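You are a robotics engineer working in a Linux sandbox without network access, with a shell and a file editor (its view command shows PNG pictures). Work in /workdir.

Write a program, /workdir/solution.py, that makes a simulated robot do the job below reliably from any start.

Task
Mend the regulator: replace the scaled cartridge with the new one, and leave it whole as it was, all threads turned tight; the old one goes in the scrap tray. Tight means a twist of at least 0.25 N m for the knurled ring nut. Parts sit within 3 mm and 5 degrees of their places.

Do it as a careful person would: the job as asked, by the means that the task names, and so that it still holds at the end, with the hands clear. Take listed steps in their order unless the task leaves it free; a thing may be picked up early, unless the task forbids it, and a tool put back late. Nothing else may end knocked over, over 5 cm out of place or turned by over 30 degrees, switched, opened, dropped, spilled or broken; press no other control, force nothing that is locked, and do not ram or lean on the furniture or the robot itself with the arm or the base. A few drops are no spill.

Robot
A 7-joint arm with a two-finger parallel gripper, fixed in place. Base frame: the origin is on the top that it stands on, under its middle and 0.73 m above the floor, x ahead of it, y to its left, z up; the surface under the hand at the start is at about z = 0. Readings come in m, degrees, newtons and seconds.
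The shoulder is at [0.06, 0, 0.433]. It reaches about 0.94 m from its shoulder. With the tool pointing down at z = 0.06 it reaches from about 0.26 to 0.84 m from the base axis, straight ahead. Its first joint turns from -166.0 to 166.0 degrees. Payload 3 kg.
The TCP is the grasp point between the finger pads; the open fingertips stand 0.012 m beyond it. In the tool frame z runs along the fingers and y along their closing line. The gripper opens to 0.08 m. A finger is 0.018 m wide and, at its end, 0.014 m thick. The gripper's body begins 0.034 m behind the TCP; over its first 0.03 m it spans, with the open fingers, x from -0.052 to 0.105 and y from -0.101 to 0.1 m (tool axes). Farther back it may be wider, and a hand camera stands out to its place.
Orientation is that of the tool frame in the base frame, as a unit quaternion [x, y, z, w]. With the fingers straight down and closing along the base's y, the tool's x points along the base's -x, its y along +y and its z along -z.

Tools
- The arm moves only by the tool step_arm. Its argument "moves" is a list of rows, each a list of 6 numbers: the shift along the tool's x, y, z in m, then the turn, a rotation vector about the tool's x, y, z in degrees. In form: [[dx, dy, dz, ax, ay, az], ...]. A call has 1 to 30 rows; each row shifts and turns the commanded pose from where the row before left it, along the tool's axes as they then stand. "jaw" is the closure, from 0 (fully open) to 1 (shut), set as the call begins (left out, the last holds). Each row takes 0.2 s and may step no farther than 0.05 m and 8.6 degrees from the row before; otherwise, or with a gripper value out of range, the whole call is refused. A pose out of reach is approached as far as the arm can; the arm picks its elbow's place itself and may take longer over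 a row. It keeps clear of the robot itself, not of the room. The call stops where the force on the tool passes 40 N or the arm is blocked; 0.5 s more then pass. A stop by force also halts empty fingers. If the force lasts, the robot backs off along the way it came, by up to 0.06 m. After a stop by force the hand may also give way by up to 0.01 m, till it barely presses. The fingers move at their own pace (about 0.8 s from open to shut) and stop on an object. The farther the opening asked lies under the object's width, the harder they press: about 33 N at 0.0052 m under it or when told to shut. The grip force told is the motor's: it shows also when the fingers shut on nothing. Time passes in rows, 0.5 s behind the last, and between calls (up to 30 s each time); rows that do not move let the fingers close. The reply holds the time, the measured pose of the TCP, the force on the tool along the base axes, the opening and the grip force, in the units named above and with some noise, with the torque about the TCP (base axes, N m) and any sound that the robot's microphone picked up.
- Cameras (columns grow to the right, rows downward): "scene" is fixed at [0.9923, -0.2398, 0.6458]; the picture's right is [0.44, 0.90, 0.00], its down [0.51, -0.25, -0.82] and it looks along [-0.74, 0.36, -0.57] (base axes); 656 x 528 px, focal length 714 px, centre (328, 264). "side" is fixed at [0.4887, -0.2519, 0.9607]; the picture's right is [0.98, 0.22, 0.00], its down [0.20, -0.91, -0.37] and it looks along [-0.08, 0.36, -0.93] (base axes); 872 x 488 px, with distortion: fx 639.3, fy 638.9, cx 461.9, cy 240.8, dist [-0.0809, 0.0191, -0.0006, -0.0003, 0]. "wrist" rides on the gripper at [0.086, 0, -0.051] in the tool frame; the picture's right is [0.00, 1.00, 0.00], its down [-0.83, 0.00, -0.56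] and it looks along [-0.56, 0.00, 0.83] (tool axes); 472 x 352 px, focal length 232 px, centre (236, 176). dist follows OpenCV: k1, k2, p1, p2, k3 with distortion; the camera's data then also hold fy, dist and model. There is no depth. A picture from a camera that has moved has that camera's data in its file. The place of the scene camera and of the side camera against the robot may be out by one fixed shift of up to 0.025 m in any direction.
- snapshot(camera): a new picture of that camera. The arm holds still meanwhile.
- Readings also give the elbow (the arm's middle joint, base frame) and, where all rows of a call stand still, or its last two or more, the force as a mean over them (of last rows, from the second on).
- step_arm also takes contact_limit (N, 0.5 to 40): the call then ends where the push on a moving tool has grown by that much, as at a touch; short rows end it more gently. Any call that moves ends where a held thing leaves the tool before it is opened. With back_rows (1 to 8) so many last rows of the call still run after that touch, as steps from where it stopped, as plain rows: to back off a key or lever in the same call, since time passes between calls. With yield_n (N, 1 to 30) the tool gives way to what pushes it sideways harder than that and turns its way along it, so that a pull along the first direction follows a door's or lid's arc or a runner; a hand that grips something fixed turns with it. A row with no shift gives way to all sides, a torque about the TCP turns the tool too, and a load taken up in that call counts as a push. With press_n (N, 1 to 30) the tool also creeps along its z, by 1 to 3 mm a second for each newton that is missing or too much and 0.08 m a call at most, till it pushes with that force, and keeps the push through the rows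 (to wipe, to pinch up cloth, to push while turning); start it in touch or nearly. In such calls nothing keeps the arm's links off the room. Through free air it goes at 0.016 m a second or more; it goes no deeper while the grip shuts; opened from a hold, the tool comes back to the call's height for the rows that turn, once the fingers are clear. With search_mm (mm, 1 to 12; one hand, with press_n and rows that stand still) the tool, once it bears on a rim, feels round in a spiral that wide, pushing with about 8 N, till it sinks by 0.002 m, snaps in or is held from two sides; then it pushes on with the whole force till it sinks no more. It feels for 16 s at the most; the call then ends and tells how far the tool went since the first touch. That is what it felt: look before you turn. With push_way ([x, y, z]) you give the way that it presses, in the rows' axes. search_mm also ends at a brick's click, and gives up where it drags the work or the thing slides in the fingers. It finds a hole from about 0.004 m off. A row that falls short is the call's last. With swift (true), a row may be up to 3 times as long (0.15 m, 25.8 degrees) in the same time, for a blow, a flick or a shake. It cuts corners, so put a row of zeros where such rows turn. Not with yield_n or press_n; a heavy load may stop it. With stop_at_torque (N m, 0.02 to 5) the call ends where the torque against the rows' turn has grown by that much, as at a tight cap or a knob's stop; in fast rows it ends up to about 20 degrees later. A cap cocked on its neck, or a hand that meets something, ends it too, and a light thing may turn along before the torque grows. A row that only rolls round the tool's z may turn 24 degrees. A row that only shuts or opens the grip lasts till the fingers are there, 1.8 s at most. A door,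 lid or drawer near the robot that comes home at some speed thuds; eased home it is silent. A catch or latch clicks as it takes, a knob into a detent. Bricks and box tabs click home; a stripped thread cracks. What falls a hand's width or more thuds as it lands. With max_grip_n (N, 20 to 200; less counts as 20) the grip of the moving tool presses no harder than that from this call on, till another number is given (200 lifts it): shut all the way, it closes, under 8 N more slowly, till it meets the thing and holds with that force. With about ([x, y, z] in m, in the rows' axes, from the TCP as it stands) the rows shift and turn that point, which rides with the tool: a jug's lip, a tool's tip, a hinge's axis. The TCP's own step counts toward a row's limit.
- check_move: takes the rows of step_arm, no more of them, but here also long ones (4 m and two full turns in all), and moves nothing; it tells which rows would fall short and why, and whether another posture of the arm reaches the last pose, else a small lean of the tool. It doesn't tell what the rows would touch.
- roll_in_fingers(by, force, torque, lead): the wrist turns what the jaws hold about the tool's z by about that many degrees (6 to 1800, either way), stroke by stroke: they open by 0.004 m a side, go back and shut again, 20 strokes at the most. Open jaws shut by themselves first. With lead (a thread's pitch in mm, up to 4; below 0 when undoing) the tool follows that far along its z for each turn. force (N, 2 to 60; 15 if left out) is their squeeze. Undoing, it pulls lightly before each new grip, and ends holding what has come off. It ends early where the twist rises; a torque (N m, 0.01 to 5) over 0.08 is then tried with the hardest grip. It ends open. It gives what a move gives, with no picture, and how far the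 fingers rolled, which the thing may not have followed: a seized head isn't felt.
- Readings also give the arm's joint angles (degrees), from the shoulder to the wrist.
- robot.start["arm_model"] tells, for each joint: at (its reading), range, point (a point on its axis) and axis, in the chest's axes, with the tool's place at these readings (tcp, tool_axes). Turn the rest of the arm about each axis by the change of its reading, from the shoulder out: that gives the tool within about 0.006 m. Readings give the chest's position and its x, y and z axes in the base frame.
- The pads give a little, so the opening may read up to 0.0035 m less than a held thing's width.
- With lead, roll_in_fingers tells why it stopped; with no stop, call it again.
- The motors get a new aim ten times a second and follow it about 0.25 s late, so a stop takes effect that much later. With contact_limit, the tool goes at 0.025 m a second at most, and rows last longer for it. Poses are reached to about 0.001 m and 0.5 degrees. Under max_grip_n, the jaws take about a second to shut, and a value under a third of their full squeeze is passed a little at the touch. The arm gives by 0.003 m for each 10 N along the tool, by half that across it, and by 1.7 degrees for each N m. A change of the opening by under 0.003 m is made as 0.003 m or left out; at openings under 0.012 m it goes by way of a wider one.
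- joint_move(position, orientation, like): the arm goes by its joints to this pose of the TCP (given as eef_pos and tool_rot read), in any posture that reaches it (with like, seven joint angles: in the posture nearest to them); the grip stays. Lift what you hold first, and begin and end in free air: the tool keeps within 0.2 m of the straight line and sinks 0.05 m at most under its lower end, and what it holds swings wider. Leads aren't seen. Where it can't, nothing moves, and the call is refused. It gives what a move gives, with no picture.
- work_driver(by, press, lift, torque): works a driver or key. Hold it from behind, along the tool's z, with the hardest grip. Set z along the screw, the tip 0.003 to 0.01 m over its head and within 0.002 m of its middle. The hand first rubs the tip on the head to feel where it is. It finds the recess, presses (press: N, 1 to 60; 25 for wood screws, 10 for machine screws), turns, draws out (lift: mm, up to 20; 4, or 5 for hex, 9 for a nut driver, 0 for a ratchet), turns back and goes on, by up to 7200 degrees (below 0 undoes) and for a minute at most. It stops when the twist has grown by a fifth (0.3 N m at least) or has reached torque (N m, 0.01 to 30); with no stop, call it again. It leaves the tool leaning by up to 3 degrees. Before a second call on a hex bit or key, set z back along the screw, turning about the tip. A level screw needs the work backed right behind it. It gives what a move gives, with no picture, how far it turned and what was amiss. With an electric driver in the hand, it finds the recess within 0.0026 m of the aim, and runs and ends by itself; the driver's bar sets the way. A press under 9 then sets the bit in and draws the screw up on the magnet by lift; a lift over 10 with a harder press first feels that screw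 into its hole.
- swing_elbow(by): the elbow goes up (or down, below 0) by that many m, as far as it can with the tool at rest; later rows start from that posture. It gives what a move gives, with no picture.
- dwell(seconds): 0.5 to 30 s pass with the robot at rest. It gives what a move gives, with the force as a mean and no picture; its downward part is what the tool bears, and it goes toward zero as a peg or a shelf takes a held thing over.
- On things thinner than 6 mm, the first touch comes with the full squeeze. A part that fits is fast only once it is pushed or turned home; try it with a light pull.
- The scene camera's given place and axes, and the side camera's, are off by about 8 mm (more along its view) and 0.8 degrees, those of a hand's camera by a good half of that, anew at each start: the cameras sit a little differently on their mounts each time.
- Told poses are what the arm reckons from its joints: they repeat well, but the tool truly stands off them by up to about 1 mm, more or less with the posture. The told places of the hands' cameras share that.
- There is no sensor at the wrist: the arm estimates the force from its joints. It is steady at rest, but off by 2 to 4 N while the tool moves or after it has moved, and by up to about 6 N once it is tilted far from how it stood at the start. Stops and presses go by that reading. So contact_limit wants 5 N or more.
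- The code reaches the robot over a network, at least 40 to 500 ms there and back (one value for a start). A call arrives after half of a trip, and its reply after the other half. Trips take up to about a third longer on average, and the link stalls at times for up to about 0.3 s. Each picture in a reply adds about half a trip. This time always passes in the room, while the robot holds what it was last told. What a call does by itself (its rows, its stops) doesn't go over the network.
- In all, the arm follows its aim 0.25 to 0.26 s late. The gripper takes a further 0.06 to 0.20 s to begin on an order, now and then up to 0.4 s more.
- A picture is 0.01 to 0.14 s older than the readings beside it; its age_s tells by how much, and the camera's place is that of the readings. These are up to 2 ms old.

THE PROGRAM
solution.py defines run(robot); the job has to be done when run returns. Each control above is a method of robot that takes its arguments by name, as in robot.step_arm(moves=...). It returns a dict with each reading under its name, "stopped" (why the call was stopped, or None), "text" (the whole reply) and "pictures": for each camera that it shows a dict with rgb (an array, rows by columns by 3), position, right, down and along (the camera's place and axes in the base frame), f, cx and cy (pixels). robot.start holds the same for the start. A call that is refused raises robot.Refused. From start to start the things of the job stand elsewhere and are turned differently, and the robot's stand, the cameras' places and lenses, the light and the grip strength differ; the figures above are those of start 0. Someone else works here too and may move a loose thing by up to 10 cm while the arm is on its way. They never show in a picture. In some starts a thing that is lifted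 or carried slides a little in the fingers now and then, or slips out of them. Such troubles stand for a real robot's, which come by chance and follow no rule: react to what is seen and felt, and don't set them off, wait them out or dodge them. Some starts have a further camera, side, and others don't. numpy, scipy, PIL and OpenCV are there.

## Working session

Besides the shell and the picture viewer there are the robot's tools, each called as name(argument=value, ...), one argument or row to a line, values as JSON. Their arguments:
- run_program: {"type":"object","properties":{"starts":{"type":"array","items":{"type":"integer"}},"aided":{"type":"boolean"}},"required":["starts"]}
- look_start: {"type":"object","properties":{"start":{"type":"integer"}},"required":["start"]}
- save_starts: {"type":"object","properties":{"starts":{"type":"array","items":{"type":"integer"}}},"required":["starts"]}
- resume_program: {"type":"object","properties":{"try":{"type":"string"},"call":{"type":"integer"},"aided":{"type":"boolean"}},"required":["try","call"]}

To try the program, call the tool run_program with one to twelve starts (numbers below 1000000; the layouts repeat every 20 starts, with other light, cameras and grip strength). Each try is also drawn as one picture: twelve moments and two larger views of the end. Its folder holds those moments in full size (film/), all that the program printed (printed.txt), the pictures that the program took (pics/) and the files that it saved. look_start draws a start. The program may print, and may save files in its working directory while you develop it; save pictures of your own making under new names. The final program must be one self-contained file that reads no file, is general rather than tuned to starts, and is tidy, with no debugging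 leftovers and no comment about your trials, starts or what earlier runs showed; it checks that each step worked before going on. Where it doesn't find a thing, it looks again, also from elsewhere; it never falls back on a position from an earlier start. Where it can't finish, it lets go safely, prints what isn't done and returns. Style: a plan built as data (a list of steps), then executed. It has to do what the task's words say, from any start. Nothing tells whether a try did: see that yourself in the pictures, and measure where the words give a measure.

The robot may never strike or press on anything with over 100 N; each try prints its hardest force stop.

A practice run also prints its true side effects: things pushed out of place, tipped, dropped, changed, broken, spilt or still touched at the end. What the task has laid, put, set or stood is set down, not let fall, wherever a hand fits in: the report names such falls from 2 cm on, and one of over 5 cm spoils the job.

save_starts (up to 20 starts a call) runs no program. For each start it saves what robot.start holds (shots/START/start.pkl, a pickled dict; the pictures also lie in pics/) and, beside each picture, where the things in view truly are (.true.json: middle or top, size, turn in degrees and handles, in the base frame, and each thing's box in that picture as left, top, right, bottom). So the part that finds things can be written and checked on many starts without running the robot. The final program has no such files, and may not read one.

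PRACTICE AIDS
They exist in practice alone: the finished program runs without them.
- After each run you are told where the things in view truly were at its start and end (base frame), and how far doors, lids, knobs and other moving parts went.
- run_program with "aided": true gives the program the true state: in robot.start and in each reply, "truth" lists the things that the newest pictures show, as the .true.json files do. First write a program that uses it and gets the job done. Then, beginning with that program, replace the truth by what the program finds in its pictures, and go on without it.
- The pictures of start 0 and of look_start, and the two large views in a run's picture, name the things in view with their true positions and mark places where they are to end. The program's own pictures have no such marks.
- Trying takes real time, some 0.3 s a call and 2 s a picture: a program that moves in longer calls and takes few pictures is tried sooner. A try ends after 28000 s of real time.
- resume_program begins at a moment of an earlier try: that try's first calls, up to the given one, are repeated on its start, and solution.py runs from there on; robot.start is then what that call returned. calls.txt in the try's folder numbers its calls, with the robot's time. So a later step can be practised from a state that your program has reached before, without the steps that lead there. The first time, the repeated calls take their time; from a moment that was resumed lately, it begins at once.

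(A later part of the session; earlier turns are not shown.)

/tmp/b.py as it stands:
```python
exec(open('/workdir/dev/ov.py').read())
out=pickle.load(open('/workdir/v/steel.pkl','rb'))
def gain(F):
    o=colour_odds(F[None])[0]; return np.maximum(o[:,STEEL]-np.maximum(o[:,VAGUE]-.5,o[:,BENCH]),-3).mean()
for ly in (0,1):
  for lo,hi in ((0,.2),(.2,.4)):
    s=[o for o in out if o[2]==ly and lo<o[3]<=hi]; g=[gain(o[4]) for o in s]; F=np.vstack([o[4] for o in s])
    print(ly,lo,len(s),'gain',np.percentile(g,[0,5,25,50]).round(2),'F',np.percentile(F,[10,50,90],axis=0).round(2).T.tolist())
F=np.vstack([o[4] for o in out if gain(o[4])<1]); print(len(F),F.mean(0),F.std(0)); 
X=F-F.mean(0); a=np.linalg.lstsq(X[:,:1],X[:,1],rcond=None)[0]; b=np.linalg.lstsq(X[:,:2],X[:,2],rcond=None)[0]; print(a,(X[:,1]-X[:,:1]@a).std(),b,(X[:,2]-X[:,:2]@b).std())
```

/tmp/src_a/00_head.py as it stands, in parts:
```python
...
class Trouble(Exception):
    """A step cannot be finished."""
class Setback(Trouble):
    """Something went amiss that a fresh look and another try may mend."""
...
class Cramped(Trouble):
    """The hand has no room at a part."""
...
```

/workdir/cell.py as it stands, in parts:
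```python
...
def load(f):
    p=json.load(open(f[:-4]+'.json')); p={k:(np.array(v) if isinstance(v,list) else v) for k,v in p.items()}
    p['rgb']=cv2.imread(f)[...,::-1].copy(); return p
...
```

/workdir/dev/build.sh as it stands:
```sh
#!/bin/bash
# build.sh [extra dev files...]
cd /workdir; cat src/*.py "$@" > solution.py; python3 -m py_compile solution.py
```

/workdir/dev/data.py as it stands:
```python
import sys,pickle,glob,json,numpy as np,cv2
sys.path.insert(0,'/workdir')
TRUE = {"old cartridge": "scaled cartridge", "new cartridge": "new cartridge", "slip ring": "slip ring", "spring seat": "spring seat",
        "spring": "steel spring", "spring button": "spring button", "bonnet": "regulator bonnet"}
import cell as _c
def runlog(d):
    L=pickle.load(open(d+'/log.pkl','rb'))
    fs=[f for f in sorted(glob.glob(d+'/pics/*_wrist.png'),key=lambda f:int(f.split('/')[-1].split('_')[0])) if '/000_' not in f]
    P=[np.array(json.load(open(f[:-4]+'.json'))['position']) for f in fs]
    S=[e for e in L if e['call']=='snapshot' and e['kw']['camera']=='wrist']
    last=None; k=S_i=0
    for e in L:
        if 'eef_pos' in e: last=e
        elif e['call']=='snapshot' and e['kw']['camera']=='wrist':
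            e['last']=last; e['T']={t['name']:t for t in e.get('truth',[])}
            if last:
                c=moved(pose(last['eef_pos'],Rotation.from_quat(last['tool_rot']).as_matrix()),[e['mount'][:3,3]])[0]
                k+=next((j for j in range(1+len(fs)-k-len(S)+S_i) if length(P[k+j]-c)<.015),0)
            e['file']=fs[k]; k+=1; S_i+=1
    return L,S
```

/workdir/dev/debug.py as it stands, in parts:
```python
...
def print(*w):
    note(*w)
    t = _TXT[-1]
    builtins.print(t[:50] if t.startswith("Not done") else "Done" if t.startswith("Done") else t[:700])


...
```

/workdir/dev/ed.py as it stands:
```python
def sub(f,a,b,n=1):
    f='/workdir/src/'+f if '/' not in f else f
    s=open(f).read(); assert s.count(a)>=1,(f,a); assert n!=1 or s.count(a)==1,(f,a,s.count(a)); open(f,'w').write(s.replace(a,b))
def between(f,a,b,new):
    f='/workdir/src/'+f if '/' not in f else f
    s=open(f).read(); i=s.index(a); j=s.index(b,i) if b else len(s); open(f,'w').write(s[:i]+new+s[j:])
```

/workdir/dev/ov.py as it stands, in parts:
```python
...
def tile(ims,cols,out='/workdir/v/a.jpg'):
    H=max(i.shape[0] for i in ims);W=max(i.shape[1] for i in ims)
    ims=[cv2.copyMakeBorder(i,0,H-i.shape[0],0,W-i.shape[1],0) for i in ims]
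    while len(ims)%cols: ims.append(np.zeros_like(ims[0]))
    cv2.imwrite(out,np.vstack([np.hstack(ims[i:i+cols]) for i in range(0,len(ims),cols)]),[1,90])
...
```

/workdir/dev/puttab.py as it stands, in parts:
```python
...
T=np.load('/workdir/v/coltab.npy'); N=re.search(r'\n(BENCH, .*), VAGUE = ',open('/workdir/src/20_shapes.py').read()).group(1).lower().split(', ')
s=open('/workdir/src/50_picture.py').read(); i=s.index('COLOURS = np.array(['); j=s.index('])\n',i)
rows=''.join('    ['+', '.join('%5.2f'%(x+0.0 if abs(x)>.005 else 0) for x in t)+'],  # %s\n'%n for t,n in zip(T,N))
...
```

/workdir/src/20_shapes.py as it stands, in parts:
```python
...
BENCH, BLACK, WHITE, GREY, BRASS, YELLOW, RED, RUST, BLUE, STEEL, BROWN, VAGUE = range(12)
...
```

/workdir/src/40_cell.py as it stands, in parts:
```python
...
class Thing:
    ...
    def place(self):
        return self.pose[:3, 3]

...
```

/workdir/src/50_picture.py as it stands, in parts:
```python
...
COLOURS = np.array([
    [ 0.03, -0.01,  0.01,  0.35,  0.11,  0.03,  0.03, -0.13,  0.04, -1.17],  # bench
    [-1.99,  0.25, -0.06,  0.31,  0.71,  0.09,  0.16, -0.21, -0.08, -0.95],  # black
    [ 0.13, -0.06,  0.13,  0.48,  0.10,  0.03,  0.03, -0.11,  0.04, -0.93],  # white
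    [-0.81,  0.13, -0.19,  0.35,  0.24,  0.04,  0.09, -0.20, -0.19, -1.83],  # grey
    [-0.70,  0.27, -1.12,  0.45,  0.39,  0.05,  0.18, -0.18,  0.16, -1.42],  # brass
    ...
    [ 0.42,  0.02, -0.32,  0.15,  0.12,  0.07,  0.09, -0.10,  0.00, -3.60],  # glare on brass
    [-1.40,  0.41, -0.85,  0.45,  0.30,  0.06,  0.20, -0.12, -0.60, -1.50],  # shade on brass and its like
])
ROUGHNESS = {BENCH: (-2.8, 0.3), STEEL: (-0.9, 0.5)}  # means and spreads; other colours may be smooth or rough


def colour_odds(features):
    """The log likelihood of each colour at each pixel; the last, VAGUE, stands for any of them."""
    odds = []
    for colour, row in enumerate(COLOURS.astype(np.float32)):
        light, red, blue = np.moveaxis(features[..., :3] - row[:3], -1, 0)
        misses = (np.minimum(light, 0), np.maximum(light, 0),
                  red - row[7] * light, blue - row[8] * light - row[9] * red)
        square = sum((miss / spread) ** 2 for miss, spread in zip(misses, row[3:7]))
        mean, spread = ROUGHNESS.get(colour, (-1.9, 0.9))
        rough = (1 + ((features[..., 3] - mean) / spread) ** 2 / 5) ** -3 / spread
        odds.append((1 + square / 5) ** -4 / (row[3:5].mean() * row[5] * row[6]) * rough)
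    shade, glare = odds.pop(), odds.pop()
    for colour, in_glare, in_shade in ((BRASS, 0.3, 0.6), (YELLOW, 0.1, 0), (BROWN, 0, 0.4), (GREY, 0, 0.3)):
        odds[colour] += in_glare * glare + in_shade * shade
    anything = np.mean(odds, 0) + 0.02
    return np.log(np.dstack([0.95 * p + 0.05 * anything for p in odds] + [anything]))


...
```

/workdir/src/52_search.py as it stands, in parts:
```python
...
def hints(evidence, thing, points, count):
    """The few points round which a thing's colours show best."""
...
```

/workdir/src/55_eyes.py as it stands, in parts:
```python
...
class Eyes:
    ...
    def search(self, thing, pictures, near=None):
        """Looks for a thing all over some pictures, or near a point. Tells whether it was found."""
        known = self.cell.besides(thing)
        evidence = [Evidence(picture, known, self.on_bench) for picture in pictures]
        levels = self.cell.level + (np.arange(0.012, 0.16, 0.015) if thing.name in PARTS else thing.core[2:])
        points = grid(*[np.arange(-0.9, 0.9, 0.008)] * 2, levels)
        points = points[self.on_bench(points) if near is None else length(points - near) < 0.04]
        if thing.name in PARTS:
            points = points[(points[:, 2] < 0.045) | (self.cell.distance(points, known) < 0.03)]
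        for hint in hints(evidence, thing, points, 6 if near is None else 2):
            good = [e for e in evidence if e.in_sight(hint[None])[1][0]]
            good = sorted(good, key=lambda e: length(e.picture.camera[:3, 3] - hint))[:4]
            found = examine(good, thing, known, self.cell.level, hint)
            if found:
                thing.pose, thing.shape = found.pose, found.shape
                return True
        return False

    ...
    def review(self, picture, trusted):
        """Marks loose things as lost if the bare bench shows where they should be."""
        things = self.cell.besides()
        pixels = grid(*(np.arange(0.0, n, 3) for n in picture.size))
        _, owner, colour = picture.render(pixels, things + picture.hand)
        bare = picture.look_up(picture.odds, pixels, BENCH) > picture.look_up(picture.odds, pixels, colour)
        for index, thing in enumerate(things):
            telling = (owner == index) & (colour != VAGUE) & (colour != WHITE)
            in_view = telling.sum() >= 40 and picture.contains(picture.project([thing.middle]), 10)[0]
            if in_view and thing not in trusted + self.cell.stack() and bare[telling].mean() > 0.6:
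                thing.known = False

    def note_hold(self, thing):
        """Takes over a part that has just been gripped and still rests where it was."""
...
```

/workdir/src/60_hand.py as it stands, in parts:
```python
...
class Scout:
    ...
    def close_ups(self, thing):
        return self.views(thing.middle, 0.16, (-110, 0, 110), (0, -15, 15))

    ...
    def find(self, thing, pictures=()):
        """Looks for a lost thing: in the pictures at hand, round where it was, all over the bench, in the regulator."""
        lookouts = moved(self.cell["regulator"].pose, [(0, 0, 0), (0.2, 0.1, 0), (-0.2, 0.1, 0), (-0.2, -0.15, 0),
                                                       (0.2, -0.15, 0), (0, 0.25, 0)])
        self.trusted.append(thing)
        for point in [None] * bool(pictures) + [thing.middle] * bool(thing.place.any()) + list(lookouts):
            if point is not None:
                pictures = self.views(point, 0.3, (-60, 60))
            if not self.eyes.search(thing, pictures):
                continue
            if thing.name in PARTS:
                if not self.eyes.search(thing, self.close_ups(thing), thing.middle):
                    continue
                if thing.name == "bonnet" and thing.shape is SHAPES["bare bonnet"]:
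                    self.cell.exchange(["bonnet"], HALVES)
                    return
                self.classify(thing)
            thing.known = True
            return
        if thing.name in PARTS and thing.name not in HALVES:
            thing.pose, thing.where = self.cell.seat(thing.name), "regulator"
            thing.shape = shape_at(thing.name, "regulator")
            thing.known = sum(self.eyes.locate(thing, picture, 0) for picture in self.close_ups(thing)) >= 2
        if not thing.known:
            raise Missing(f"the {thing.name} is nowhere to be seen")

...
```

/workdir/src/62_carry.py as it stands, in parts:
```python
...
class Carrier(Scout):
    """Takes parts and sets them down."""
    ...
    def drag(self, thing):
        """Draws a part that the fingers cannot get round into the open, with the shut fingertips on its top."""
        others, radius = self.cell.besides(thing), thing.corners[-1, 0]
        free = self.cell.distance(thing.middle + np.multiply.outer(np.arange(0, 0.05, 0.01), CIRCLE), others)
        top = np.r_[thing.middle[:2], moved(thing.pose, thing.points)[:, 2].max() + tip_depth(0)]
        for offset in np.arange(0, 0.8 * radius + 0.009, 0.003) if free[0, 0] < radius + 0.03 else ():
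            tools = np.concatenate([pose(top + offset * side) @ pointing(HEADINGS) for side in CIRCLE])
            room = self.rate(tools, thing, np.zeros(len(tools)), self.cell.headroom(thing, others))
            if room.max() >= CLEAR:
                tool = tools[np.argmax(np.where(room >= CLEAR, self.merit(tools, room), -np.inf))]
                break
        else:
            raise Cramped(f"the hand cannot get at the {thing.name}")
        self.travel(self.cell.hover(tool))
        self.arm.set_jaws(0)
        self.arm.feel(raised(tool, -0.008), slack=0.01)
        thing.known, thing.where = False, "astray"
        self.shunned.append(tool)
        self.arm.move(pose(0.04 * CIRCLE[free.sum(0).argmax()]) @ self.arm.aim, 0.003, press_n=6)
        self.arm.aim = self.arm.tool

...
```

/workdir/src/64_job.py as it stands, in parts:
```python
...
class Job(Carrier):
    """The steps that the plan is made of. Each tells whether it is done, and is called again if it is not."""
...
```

```bash
cd /workdir && export OMP_NUM_THREADS=1 && cat > /tmp/e.py <<'EOF'
exec(open('/workdir/dev/ed.py').read())
f='src/50_picture.py'
sub(f,'''# shade on brass and its like
])
ROUGHNESS = {BENCH: (-2.8, 0.3), STEEL: (-0.9, 0.5)}  # means and spreads; other colours may be smooth or rough
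''','''# shade on brass and its like
    [-0.88,  0.13, -0.18,  0.45,  0.40,  0.07,  0.13, -0.18, -0.02, -1.40],  # coils that mirror the bench
])
GLARE, SHADE, COILS = range(VAGUE, len(COLOURS))
BLENDS = ((BRASS, GLARE, 0.3), (YELLOW, GLARE, 0.1), (BRASS, SHADE, 0.6), (BROWN, SHADE, 0.4), (GREY, SHADE, 0.3),
          (STEEL, COILS, 0.8))
ROUGHNESS = {BENCH: (-2.8, 0.3), STEEL: (-0.9, 0.5), COILS: (-0.4, 0.35)}  # means and spreads; the others vary widely
''')
sub(f,'''    shade, glare = odds.pop(), odds.pop()
    for colour, in_glare, in_shade in ((BRASS, 0.3, 0.6), (YELLOW, 0.1, 0), (BROWN, 0, 0.4), (GREY, 0, 0.3)):
        odds[colour] += in_glare * glare + in_shade * shade
    anything = np.mean(odds, 0) + 0.02
    return np.log(np.dstack([0.95 * p + 0.05 * anything for p in odds] + [anything]))''','''    for colour, look, share in BLENDS:
        odds[colour] += share * odds[look]
    anything = np.mean(odds[:VAGUE], 0) + 0.02
    return np.log(np.dstack([0.95 * p + 0.05 * anything for p in odds[:VAGUE]] + [anything]))''')
f='src/55_eyes.py'
sub(f,'''        for hint in hints(evidence, thing, points, 6 if near is None else 2):''','''        for hint in hints(evidence, thing, points, 6 if near is None else 2) if pictures else ():''')
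EOF
python3 /tmp/e.py && python3 /tmp/b.py && grep -n "search" runs/058_start217/log.txt | tail -20 | cut -c1-200; grep -n "search" runs/058_start219/log.txt | tail -20 | cut -c1-200;  grep -n "search\|DROP" runs/058_start216/log.txt | tail -20 | cut -c1-200
```

```text
0 0 74 gain [-0.18  1.84  2.11  2.29] F [[-1.51, -0.84, -0.15], [-0.07, 0.06, 0.28], [-0.33, 0.02, 0.16], [-1.41, -0.57, -0.03]]
0 0.2 82 gain [1.54 1.91 2.26 2.4 ] F [[-1.23, -0.6, -0.04], [-0.07, -0.01, 0.18], [-0.2, 0.06, 0.16], [-1.23, -0.59, -0.13]]
1 0 13 gain [1.76 1.88 2.15 2.34] F [[-1.56, -0.91, -0.35], [-0.06, 0.1, 0.26], [-0.42, -0.11, 0.17], [-1.14, -0.34, 0.12]]
1 0.2 6 gain [2.36 2.4  2.53 2.59] F [[-1.29, -0.81, -0.27], [-0.09, 0.04, 0.22], [-0.38, 0.0, 0.2], [-0.84, -0.33, -0.07]]
784 [-0.4456576   0.08456389 -0.05894986 -2.006741  ] [0.30081654 0.11220619 0.18573417 0.5045544 ]
[-0.22074236] 0.0904482 [ 0.04251524 -1.3185412 ] 0.101021424
7:      13 search 5 True tray [0.73 2.51 0.38] [216, 476, 1] tilt 0 cpu 4
9:      13 search 5 True new cartridge [0.94 1.56 1.  ] [322, 64, 0] tilt 0 off (2.6, 0) cpu 11
10:      17 search 2 True new cartridge [0.83 0.67 1.  ] [323, 63, 1] tilt 0 off (0.8, 0) cpu 6
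26:      112 search 2 True spring button [0.76 2.55 1.  ] [329, 379, 16] tilt 180 BAD (1.6, 180) cpu 6
27:      123 search 3 True spring button [0.92 2.64 1.  ] [329, 378, 0] tilt 0 off (0.9, 0) cpu 11
66:      213 search 2 True new cartridge [0.97 1.93 0.99] [340, 192, 16] tilt 79 off (1.9, 1) cpu 7
67:      223 search 3 True new cartridge [0.84 0.87 0.87] [342, 191, 14] tilt 77 off (0.7, 1) cpu 9
101:      316 search 2 True spring [0.79 1.42 1.  ] [270, 343, 11] tilt 89 off (1.3, 1) cpu 5
102:      327 search 3 True spring [0.67 0.7  1.  ] [255, 307, 12] tilt 91 off (1.5, 1) cpu 7
108:      353 search 2 True spring [0.82 1.3  1.  ] [407, 146, 13] tilt 85 off (3.3, 5) cpu 5
109:      364 search 3 False spring [ 0.32 -0.38  1.  ] [407, 146, 13] tilt 85 off (3.3, 5) cpu 14
110:      369 search 2 False spring [ 0.   -1.81  0.03] [407, 146, 13] tilt 85 off (3.3, 5) cpu 25
111:      373 search 2 True spring [0.76 1.11 1.  ] [397, 136, 35] tilt 144 BAD (9.7, 54) cpu 5
112:      384 search 3 False spring [ 0.31 -0.27  1.  ] [397, 136, 35] tilt 144 BAD (9.7, 54) cpu 14
113:      389 search 2 False spring [ 0.   -2.89  0.03] [397, 136, 35] tilt 144 BAD (9.7, 54) cpu 27
114:      393 search 2 True spring [0.88 0.83 0.83] [406, 303, 28] tilt 43 BAD (177.4, 47) cpu 7
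115:      401 search 3 False spring [0.   0.18 0.01] [406, 303, 28] tilt 43 BAD (177.4, 47) cpu 11
121:    if not self.eyes.search(thing, pictures):
125:  File "solution.py", line 1085, in search
136:   twists searches 0
1:      3 search 2 True regulator [0.62 1.74 1.  ] [156, 397, -1] tilt 0 cpu 3
3:      5 search 1 True leaflet [0.59 0.83 0.46] [435, 523, 1] tilt 0 cpu 1
6:      19 search 6 True leaflet [0.77 1.4  0.37] [429, 513, 1] tilt 0 cpu 2
7:      19 search 6 True tray [0.78 2.52 0.48] [271, 656, 1] tilt 0 cpu 3
9:      19 search 6 True new cartridge [0.98 1.75 0.63] [293, 419, 1] tilt 0 off (1.3, 0) cpu 12
10:      28 search 3 True new cartridge [0.9  1.51 1.  ] [294, 419, 2] tilt 0 off (0.8, 0) cpu 8
84:      250 search 2 True spring [0.81 1.21 1.  ] [126, 426, 7] tilt 0 off (1.1, 0) cpu 5
85:      258 search 3 True spring [0.64 0.92 0.78] [131, 425, 40] tilt 180 BAD (7.2, 0) cpu 5
91:   twists searches 0
1:      3 search 2 True regulator [0.92 1.56 0.94] [207, 252, 6] tilt 0 cpu 3
3:      5 search 1 True leaflet [0.98 1.88 0.35] [483, 438, 6] tilt 0 cpu 1
6:      13 search 5 False leaflet [0.83 1.97 0.23] [483, 438, 6] tilt 0 cpu 2
7:      13 search 5 True tray [0.75 2.59 0.39] [227, 515, 2] tilt 0 cpu 4
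9:      13 search 5 True new cartridge [0.98 2.02 0.98] [313, 280, 2] tilt 0 off (0.9, 0) cpu 12
10:      24 search 3 True new cartridge [0.97 2.02 1.  ] [314, 280, 1] tilt 0 off (0.2, 0) cpu 8
45:   146 DROP slip ring 0.03
47:      157 search 2 True slip ring [0.86 2.67 0.99] [212, 245, 79] tilt 14 off (0.6, 1) cpu 11
48:      163 search 3 True slip ring [0.78 1.68 0.87] [212, 245, 79] tilt 16 off (0.4, 1) cpu 16
95:   274 DROP spring button 0.97
98:      285 search 2 False spring button [ 0.   -1.44  0.  ] [209, 248, 2] tilt 0 BAD (564.3, 180) cpu 33
99:      289 search 2 False spring button [0. 0. 0.] [209, 248, 2] tilt 0 BAD (564.3, 180) cpu 33
100:      293 search 2 True spring button [0.73 1.47 0.89] [317, 338, 5] tilt 44 BAD (650.2, 136) cpu 10
101:      304 search 3 False spring button [0.   0.47 0.1 ] [317, 338, 5] tilt 44 cpu 12
102:      309 search 2 False spring button [ 0.48 -2.19  0.67] [317, 338, 5] tilt 44 cpu 25
103:      313 search 2 False spring button [ 0.48 -2.19  0.67] [317, 338, 5] tilt 44 cpu 0
109:    if not self.eyes.search(thing, pictures):
113:  File "solution.py", line 1085, in search
124:   twists searches 0
```

```bash
cd /workdir && export OMP_NUM_THREADS=1 && (timeout 500 python3 dev/bench_search.py '058_start217' 327 364 384 > /tmp/o1.txt 2>&1 &) ; timeout 550 python3 dev/bench_locate.py '052_start20[0-4]' 2; cat /tmp/o1.txt
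```

```text
('bonnet', 'bench') 11 err [0.73 1.92] share [0.78 0.8  0.9 ]
('bonnet', 'regulator') 10 err [0.85 1.4 ] share [0.83 0.84 0.89]
('new cartridge', 'bench') 5 err [0.73 1.12] share [0.84 0.86 0.91]
('new cartridge', 'regulator') 5 err [0.92 1.58] share [0.85 0.88 0.96]
('old cartridge', 'regulator') 5 err [0.32 1.34] share [0.81 0.82 0.84]
('slip ring', 'bench') 10 err [0.68 1.13] share [0.84 0.84 0.86]
('slip ring', 'regulator') 10 err [0.91 1.6 ] share [0.76 0.77 0.83]
('spring', 'bench') 10 err [0.89 1.77] share [0.58 0.6  0.73]
('spring', 'regulator') 10 err [0.89 1.36] share [0.68 0.69 0.78]
('spring button', 'bench') 10 err [0.86 1.26] share [0.93 0.94 0.98]
('spring button', 'regulator') 11 err [0.73 1.19] share [0.86 0.87 0.92]
('spring seat', 'bench') 10 err [0.8  1.59] share [0.87 0.87 0.93]
('spring seat', 'regulator') 11 err [0.93 1.27] share [0.8  0.83 0.89]
58_start217 327 spring True (0.9, 0) true tilt 90 9
58_start217 364 spring True (1.2, 2) true tilt 90 8
58_start217 384 spring True (1.0, 0) true tilt 90 8
```

```bash
cd /workdir && export OMP_NUM_THREADS=1 && cp -r src bak/src_059 && timeout 300 python3 dev/bench_search.py '058_start219' 258 && cat > /tmp/v.py <<'EOF'
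exec(open('/workdir/dev/ov.py').read())
L,S=runlog('/workdir/runs/058_start219')
es=[e for e in S if 241<e['n']<=258]
print([e['n'] for e in es])
tile([cv2.imread(e['file']) for e in es],3)
EOF
python3 /tmp/v.py
```

```text
58_start219 258 spring True None true tilt None 6
[248, 250, 252, 256, 258]
```

View /workdir/v/a.jpg

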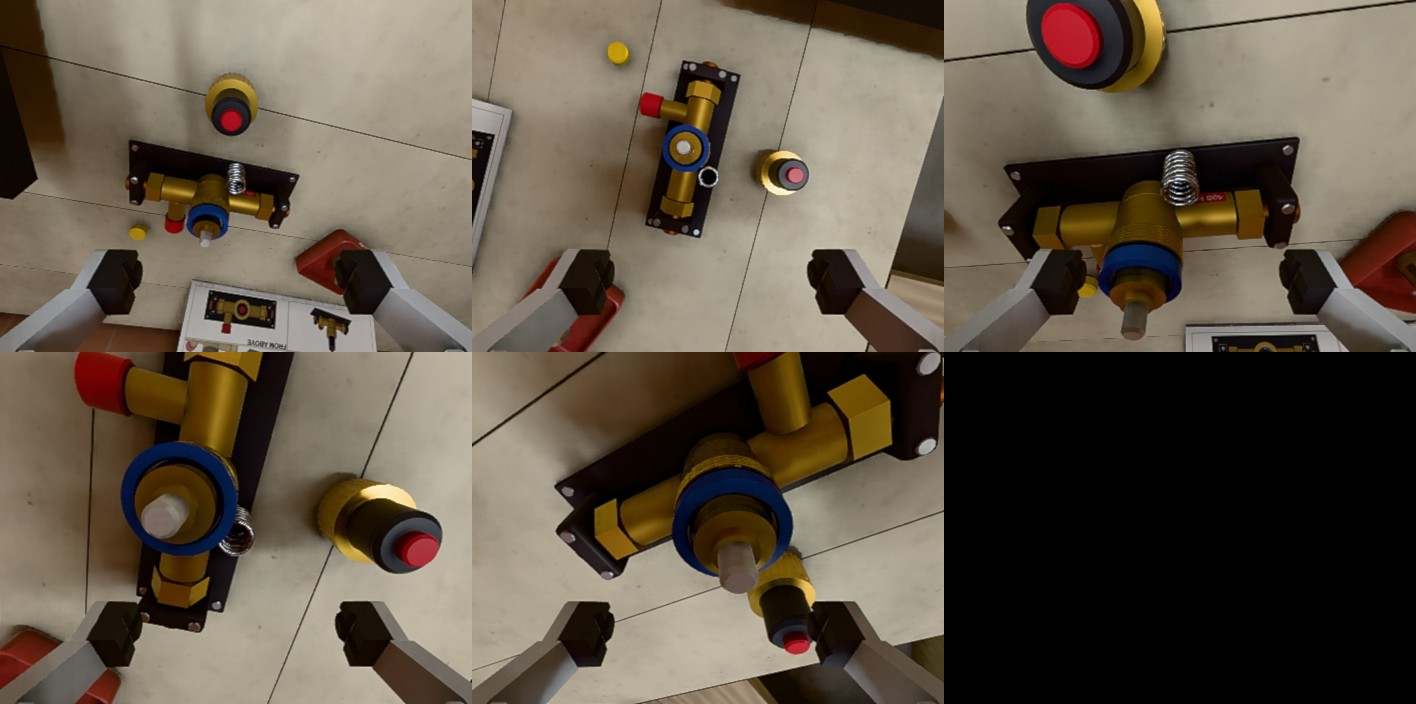

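```bash
cd /workdir && export OMP_NUM_THREADS=1 && cat > /tmp/e.py <<'EOF'
exec(open('/workdir/dev/ed.py').read())
f='src/55_eyes.py'
sub(f,'''        for hint in hints(evidence, thing, points, 6 if near is None else 2) if pictures else ():''',
'''        hint_count, view_count = (6, 4) if near is None else (2, 3)
        for hint in hints(evidence, thing, points, hint_count) if pictures else ():''')
sub(f,"- hint))[:4]","- hint))[:view_count]")
f='src/60_hand.py'
sub(f,"self.eyes.search(thing, self.close_ups(thing), thing.middle)","self.eyes.search(thing, self.close_ups(thing) + pictures, thing.middle)")
f='src/62_carry.py'
sub(f,'''        else:
            raise Cramped(f"the hand cannot get at the {thing.name}")''','''        else:
            thing.known = False
            raise Setback(f"the hand cannot get at the {thing.name}")''')
EOF
python3 /tmp/e.py && grep -n "DROP" runs/058_start219/log.txt runs/058_start217/log.txt && python3 dev/log.py '058_start219' 238 250 | sed -E 's/posi=.*like=\[[^]]*\]/JM/; s/orie=\[[^]]*\]//' | cut -c1-200; python3 dev/mkres.py 058_start219 243 && dev/build.sh dev/debug.py dev/res.py
```

```text
runs/058_start219/log.txt:81:   240 DROP spring 0.75
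runs/058_start217/log.txt:24:   101 DROP spring button 0.1
runs/058_start217/log.txt:63:   202 DROP new cartridge 0.75
runs/058_start217/log.txt:98:   305 DROP spring 0.75
238 snap []
239 move=2 [0.0351, 0.5009, 0.1372] [135.1  -0.1] err [-0.3 -0.5  0.1] F [-0.7, -0.4, -1.7] M -0.12 0.0243 
240 JM  [0.1254, 0.4264, 0.1673] [135.1  -0.1] err [ 90.  -75.   30.2] F [-1.1, -1.4, -0.9] M -0.22 0.0243 
241 move=1 jaw=0.6 [0.1254, 0.4264, 0.1672] [135.1  -0.1] err [-0.3  0.4 -0. ] F [-1.1, -1.3, -0.4] M -0.22 0.0321  heard: thud
242 move=4 [0.1254, 0.4264, 0.1672] [135.1  -0.1] err [-0.3  0.4 -0. ] F [-1.2, -1.3, -0.5] M -0.22 0.0321 
243 move=1 jaw=0.35 [0.1254, 0.4264, 0.1672] [135.1  -0.1] err [-0.3  0.4 -0. ] F [-1.2, -1.4, -0.4] M -0.23 0.0522 
244 move=6 cont=16 [0.1261, 0.4261, 0.187] [135.1  -0.1] err [ 0.4  0.1 -0.2] F [-1.1, -0.3, -0.2] M -0.23 0.0522 
245 move=6 cont=16 [0.1256, 0.4258, 0.2069] [135.1  -0.1] err [-0.1 -0.2 -0.3] F [-0.4, -0.4, -2.0] M -0.25 0.0522 
246 JM  [0.0395, 0.4058, 0.2232] [13.4 -0.3] err [-86.2 -20.2  16. ] F [0.8, -0.6, -0.5] M -0.16 0.0522 
247 move=1 jaw=0.0 [0.0396, 0.4059, 0.2231] [13.4 -0.3] err [ 0.2 -0.3 -0.1] F [1.0, -0.6, -0.6] M -0.18 0.0801 
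248 snap []
249 JM  [0.1195, 0.4501, 0.2403] [103.6  29.9] err [80.1 43.9 17.1] F [-1.6, 0.4, -0.6] M -0.15 0.0801 
250 snap []
```

resume_program(
  try="058_start219",
  call=243,
  aided=true,
)

```text
start 219: the program ran to its end; ended at 796 s after 163 calls; force stops 0; side effects: none; picture: runs/059_start219/film.png
truly, at the start (base frame, m): new cartridge middle [0.294, 0.419, 0.039], turned 100.0 degrees; regulator bonnet middle [0.155, 0.4, 0.124], turned -90.0 degrees; knurled ring nut middle [0.155, 0.4, 0.08], turned -90.0 degrees; scrap top [0.271, 0.654, 0.004], turned -115.0 degrees
truly, at the end (base frame, m): new cartridge middle [0.156, 0.4, 0.074], turned 10.0 degrees; slip ring middle [0.155, 0.4, 0.083], turned -90.0 degrees; spring seat middle [0.155, 0.4, 0.091], turned -90.0 degrees; steel spring middle [0.156, 0.4, 0.114], turned -17.0 degrees; spring button middle [0.276, 0.3, 0.009], turned -90.0 degrees; regulator bonnet middle [0.296, 0.4, 0.037], turned -90.0 degrees; knurled ring nut middle [0.296, 0.401, 0.017], turned 30.0 degrees; scaled cartridge middle [0.271, 0.655, 0.043], turned -89.0 degrees; scrap top [0.271, 0.654, 0.004], turned -115.0 degrees; scrap tray middle [0.271, 0.654, 0.015], turned -115.0 degrees; regulator leaflet middle [0.511, 0.606, 0.133], turned -94.0 degrees
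    16 found astray spring [0.63 1.53 0.99] [127, 425, 6] tilt 3 off (1.7, 3)
    59 found astray spring [0.63 2.05 1.  ] [111, 433, 12] tilt 88 off (1.9, 2)
    96 found astray spring [0.56 2.22 1.  ] [-28, 464, 9] tilt 83 off (1.5, 7)
   120 ('spring', 'regulator') the hand did not get through: it found no way there; nothing moved
   124 ('spring', 'regulator') the hand did not get through: it found no way there; nothing moved
    137 found bench spring [0.77 2.19 1.  ] [-46, 407, 1] tilt 0 off (1.7, 0)
Done
   twists searches 0
```

```bash
cd /workdir && cat dev/debug.py && cat > dev/hooks.py <<'EOF'


# dev: exercise give_up (odd layouts) and the redo of a jammed nut (even)
_H = dict(done=False)
_put1, _tighten1 = Carrier.put, Job.tighten


def _put_fail(self, thing, where, target):
    if not _H["done"] and thing.name == "spring" and int(abs(self.cell["regulator"].place[0]) * 1e3) // 20 % 2:
        _H["done"] = True
        raise Trouble("test of giving up")
    return _put1(self, thing, where, target)


def _tighten(self):
    if not _H["done"] and self.cell["bonnet"].where == "regulator":
        _H["done"] = True
        self.nut_turned += 250
    return _tighten1(self)


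Carrier.put, Job.tighten = _put_fail, _tighten
EOF
python3 - <<'EOF'
import json,glob
for s in range(20):
    f=glob.glob('/workdir/shots/%d/**/*scene*.true.json'%s,recursive=True)[0]
    T=json.load(open(f)); T=T if isinstance(T,list) else T.get('things',T)
    for t in T:
        if 'bonnet' in t.get('name',''): print(s,t.get('centre') or t, int(abs(t['centre'][0])*1e3)//20%2)
EOF
```

```text
import pickle, time, traceback, builtins
_run = run
_LOG, _TXT, _STEP, _JOB, _LAST = [], [], [None], [None], {}


def note(*w):
    _TXT.append(" ".join(map(str, w)).replace("np.float64", ""))


def print(*w):
    note(*w)
    t = _TXT[-1]
    builtins.print(t[:50] if t.startswith("Not done") else "Done" if t.startswith("Done") else t[:700])


class _Spy:
    def __init__(self, robot):
        self._r = robot
        self.start, self.Refused = robot.start, robot.Refused
        self.n = 0

    def __getattr__(self, name):
        f = getattr(self._r, name)

        def call(**kw):
            r = f(**kw)
            self.n += 1
            e = {k: v for k, v in r.items() if k != "pictures"}
            e.update(n=self.n, call=name, kw=kw, step=_STEP[0], pics=len(r.get("pictures") or ()))
            job = _JOB[0]
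            if job is not None:
                e["aim"] = job.arm.aim.copy()
                if name == "snapshot":
                    e["things"] = {k: (t.pose.copy(), t.where, t.known) for k, t in job.cell.things.items()}
                    e["mount"] = job.eyes.mount.copy()
            _LOG.append(e)
            if r.get("stopped") and not any(k in kw for k in ("contact_limit", "stop_at_torque", "search_mm")) and "left" not in r["stopped"]:
                print("   STOP", self.n, r["stopped"][:70], r["eef_pos"], r["opening"])
            if name == "joint_move" and not r.get("stopped") and np.abs(np.array(r["joint angles"]) - kw["like"]).max() > 15:
                print("   POSTURE", self.n, np.round(r["joint angles"]), np.round(kw["like"]))
            for l in r.get("text", "").split("\n"):
                if "leant" in l or "crack" in l:
                    print("   TEXT", self.n, l[:100])
                elif "heard" in l or "sound" in l:
                    note("   TEXT", self.n, l[:100])
            return r
        return call


def _n():
    return _JOB[0].arm.robot.n


def _traced(cls, name, tell):
    f = getattr(cls, name)

    def g(self, *a, **k):
        t = time.process_time()
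        r = f(self, *a, **k)
        tell(self, r, time.process_time() - t, *a)
        return r
    setattr(cls, name, g)


_likeness, _fit = likeness, fit


def likeness(evidence, guess, fits, *a):
    gain, seen, whole = match(evidence, guess)[:, 0]
    r = _likeness(evidence, guess, fits, *a)
    if r >= _LAST.get("best", -1):
        _LAST.update(best=r, stats=np.round([fits.mean(), gain / max(seen, 1e-9), seen / max(whole, 1e-9)], 2))
    return r


def fit(*a, **k):
    r = _fit(*a, **k)
    _LAST["share"] = r.mean()
    return r


_TRUE = {"old cartridge": "scaled cartridge", "spring": "steel spring", "bonnet": "regulator bonnet", "bare bonnet": "regulator bonnet", "ring nut": "knurled ring nut"}


def _off(thing):
    """(mm, degrees) from the truth, in aided runs"""
    for e in _LOG[::-1][:12]:
        for t in e.get("truth") or ():
            if t["name"] == _TRUE.get(thing.name, thing.name) and "centre" in t and thing.name in PARTS:
                top = max(s.high for s in SHAPES[thing.name] if thing.name != "bonnet" or s.colour == RED) + 0.0008
                a, b = tilt(thing.pose), t["tilt"]
                if PARTS[thing.name].reversible:
                    a, b = min(a, 180 - a), min(b, 180 - b)
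                return round(1e3 * float(length(moved(thing.pose, [top / 2 * UP])[0] - t["centre"])), 1), round(abs(a - b))


def _bad(thing):
    off = _off(thing)
    return off and (off[0] > 3.5 or off[1] > 8)


def _st(thing):
    _LAST["best"] = -1
    return thing.name, _LAST.get("stats"), np.round(thing.place * 1e3).astype(int).tolist(), "tilt", round(float(tilt(thing.pose))), *(["BAD" if _bad(thing) else "off", _off(thing)] if _off(thing) else [])


_setback = Setback.__init__


def _setback_init(self, *a):
    _setback(self, *a)
    print("  ", _n(), _STEP[0][1:] or _STEP[0], a[0][:90])


Setback.__init__ = _setback_init
_traced(Job, "__init__", lambda s, *a: _JOB.__setitem__(0, s))
_traced(Eyes, "search", lambda s, r, t, thing, pics, *a: note("     ", _n(), "search", len(pics), r, *_st(thing), "cpu", round(t)))
_traced(Eyes, "locate", lambda s, r, t, thing, *a: (print if r and _bad(thing) or not r and _off(thing) and not _bad(thing) else note)("     ", _n(), "locate", r, *_st(thing)))
_traced(Eyes, "calibrate", lambda s, r, t, *a: note("     ", _n(), "calibrate", round(_LAST["share"], 2), *_st(s.cell["regulator"]), (inverse(s.bracket) @ s.mount)[:3, 3].round(4)))
_traced(Eyes, "check_hold", lambda s, r, t, thing, *a: (print if r else note)("     ", _n(), "slide", round(r * 1e3, 1), thing.name))
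_traced(Scout, "find", lambda s, r, t, thing, *a: (note if _STEP[0] == ("survey",) else print)("   ", _n(), "found", thing.where, *_st(thing)))
_traced(Carrier, "choose_grip", lambda s, r, t, thing, where: note("   ", _n(), "grip", thing.name, np.round(stance(r[0])), round(r[1], 3), "SKEW" * (not across(inverse(r[0]) @ thing.pose)), "->", where, r[2][:3, 3].round(3), "tilt", round(float(tilt(r[2]))), "cpu", round(t, 1)))
_traced(Carrier, "lower", lambda s, r, t, thing, where, target: note("   ", _n(), "down", thing.name, where, ((s.arm.tool @ thing.pose - target)[:3, 3] * 1e3).round(1), "SEARCH" * any("search_mm" in e["kw"] for e in _LOG[-3:])))
_traced(Job, "twist", lambda s, r, t: note("   ", _n(), "twist", round(r, 2), round(s.nut_turned)) or _LAST.setdefault("twists", []).append(f"{r:.2f}@{s.nut_turned:.0f}"))
_do = Job.do


def _job_do(self, *step):
    _STEP[0] = step
    t = time.process_time()
    try:
        _do(self, *step)
    except Exception as e:
        if not isinstance(e, Trouble):
            print(traceback.format_exc()[-700:])
        raise
    finally:
        note(*step, "call", _n(), "t", round(self.arm.reply["time_s"]), "cpu", round(time.process_time() - t), [round(x) for x in self.arm.reply["joint angles"]])


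Job.do = _job_do


def run(robot):
    try:
        _run(_Spy(robot))
    except Exception:
        print(traceback.format_exc()[-700:])
    print("   twists", *_LAST.get("twists", [])[-6:], "searches", sum("search_mm" in e["kw"] for e in _LOG))
    open("log.txt", "w").write("\n".join(_TXT))
    pickle.dump(_LOG, open("log.pkl", "wb"))
0 [0.5, 0.055, 0.124] 1
1 [0.244, 0.393, 0.124] 0
2 [0.5, 0.055, 0.124] 1
3 [0.45, 0.105, 0.124] 0
4 [0.392, -0.173, 0.124] 1
5 [0.205, 0.25, 0.124] 0
6 [0.244, 0.463, 0.124] 0
7 [0.5, 0.055, 0.124] 1
8 [0.357, -0.209, 0.124] 1
9 [0.5, 0.205, 0.124] 1
10 [0.244, 0.463, 0.124] 0
11 [0.5, 0.105, 0.124] 1
12 [0.055, -0.45, 0.124] 0
13 [0.5, 0.055, 0.124] 1
14 [0.155, 0.4, 0.124] 1
15 [0.286, -0.209, 0.124] 0
16 [0.205, 0.25, 0.124] 0
17 [0.205, 0.25, 0.124] 0
18 [0.208, 0.499, 0.124] 0
19 [0.155, 0.4, 0.124] 1
```

```bash
cd /workdir && dev/build.sh dev/debug.py dev/hooks.py && echo ok
```

```text
ok
```

run_program(
  starts=[222,223],
  aided=true,
)

```text
start 222: the program ran to its end; ended at 330 s after 128 calls; force stops 0; side effects: none; picture: runs/060_start222/film.png
truly, at the start (base frame, m): new cartridge middle [0.694, 0.114, 0.039], turned -136.0 degrees; regulator bonnet middle [0.5, 0.055, 0.124], turned 0.0 degrees; knurled ring nut middle [0.5, 0.055, 0.08], turned 0.0 degrees; scrap top [0.484, 0.27, 0.004], turned -98.0 degrees; scrap tray middle [0.484, 0.27, 0.015], turned -98.0 degrees
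truly, at the end (base frame, m): new cartridge middle [0.694, 0.114, 0.039], turned -136.0 degrees; steel spring middle [0.6, -0.066, 0.02], turned 0.0 degrees; regulator bonnet middle [0.5, -0.066, 0.037], turned 0.0 degrees; knurled ring nut middle [0.5, -0.066, 0.017], turned 118.0 degrees; scrap top [0.484, 0.27, 0.004], turned -98.0 degrees; scrap tray middle [0.484, 0.27, 0.015], turned -98.0 degrees
Stopped: test of giving up.
Not done: move spring bench; move spring seat benc
   twists searches 0

start 223: the program ran to its end; ended at 1123 s after 553 calls; force stops 0; side effects: none; picture: runs/060_start223/film.png
truly, at the start (base frame, m): new cartridge middle [0.536, 0.277, 0.039], turned 12.0 degrees; regulator bonnet middle [0.45, 0.105, 0.124], turned 0.0 degrees; knurled ring nut middle [0.45, 0.105, 0.08], turned 0.0 degrees; scrap top [0.363, 0.232, 0.004], turned -10.0 degrees
truly, at the end (base frame, m): new cartridge middle [0.451, 0.105, 0.073], turned 12.0 degrees; regulator bonnet middle [0.45, 0.105, 0.124], turned 1.0 degrees; knurled ring nut middle [0.45, 0.105, 0.08], turned 98.0 degrees; scaled cartridge middle [0.362, 0.232, 0.043], turned 0.0 degrees; scrap top [0.363, 0.232, 0.004], turned -10.0 degrees
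   117 ('spring', 'bench') the part slipped out of the fingers
    131 found regulator spring [0.71 2.06 1.  ] [451, 104, 95] tilt 0 off (0.7, 0)
   257 ('spring', 'regulator') the part slipped out of the fingers
    271 found bench spring [0.83 2.16 1.  ] [612, 204, 1] tilt 0 off (0.9, 0)
   438 ('tighten',) the bonnet does not come away
   466 ('tighten',) the ring nut jams before it is home
Done
   twists 0.09@-1 -0.06@-22 0.10@-43 0.23@-64 0.42@-85 0.48@-106 searches 0
```

```bash
cd /workdir && cp -r src bak/src_060 && dev/build.sh dev/debug.py
```

```text
(no output)
```

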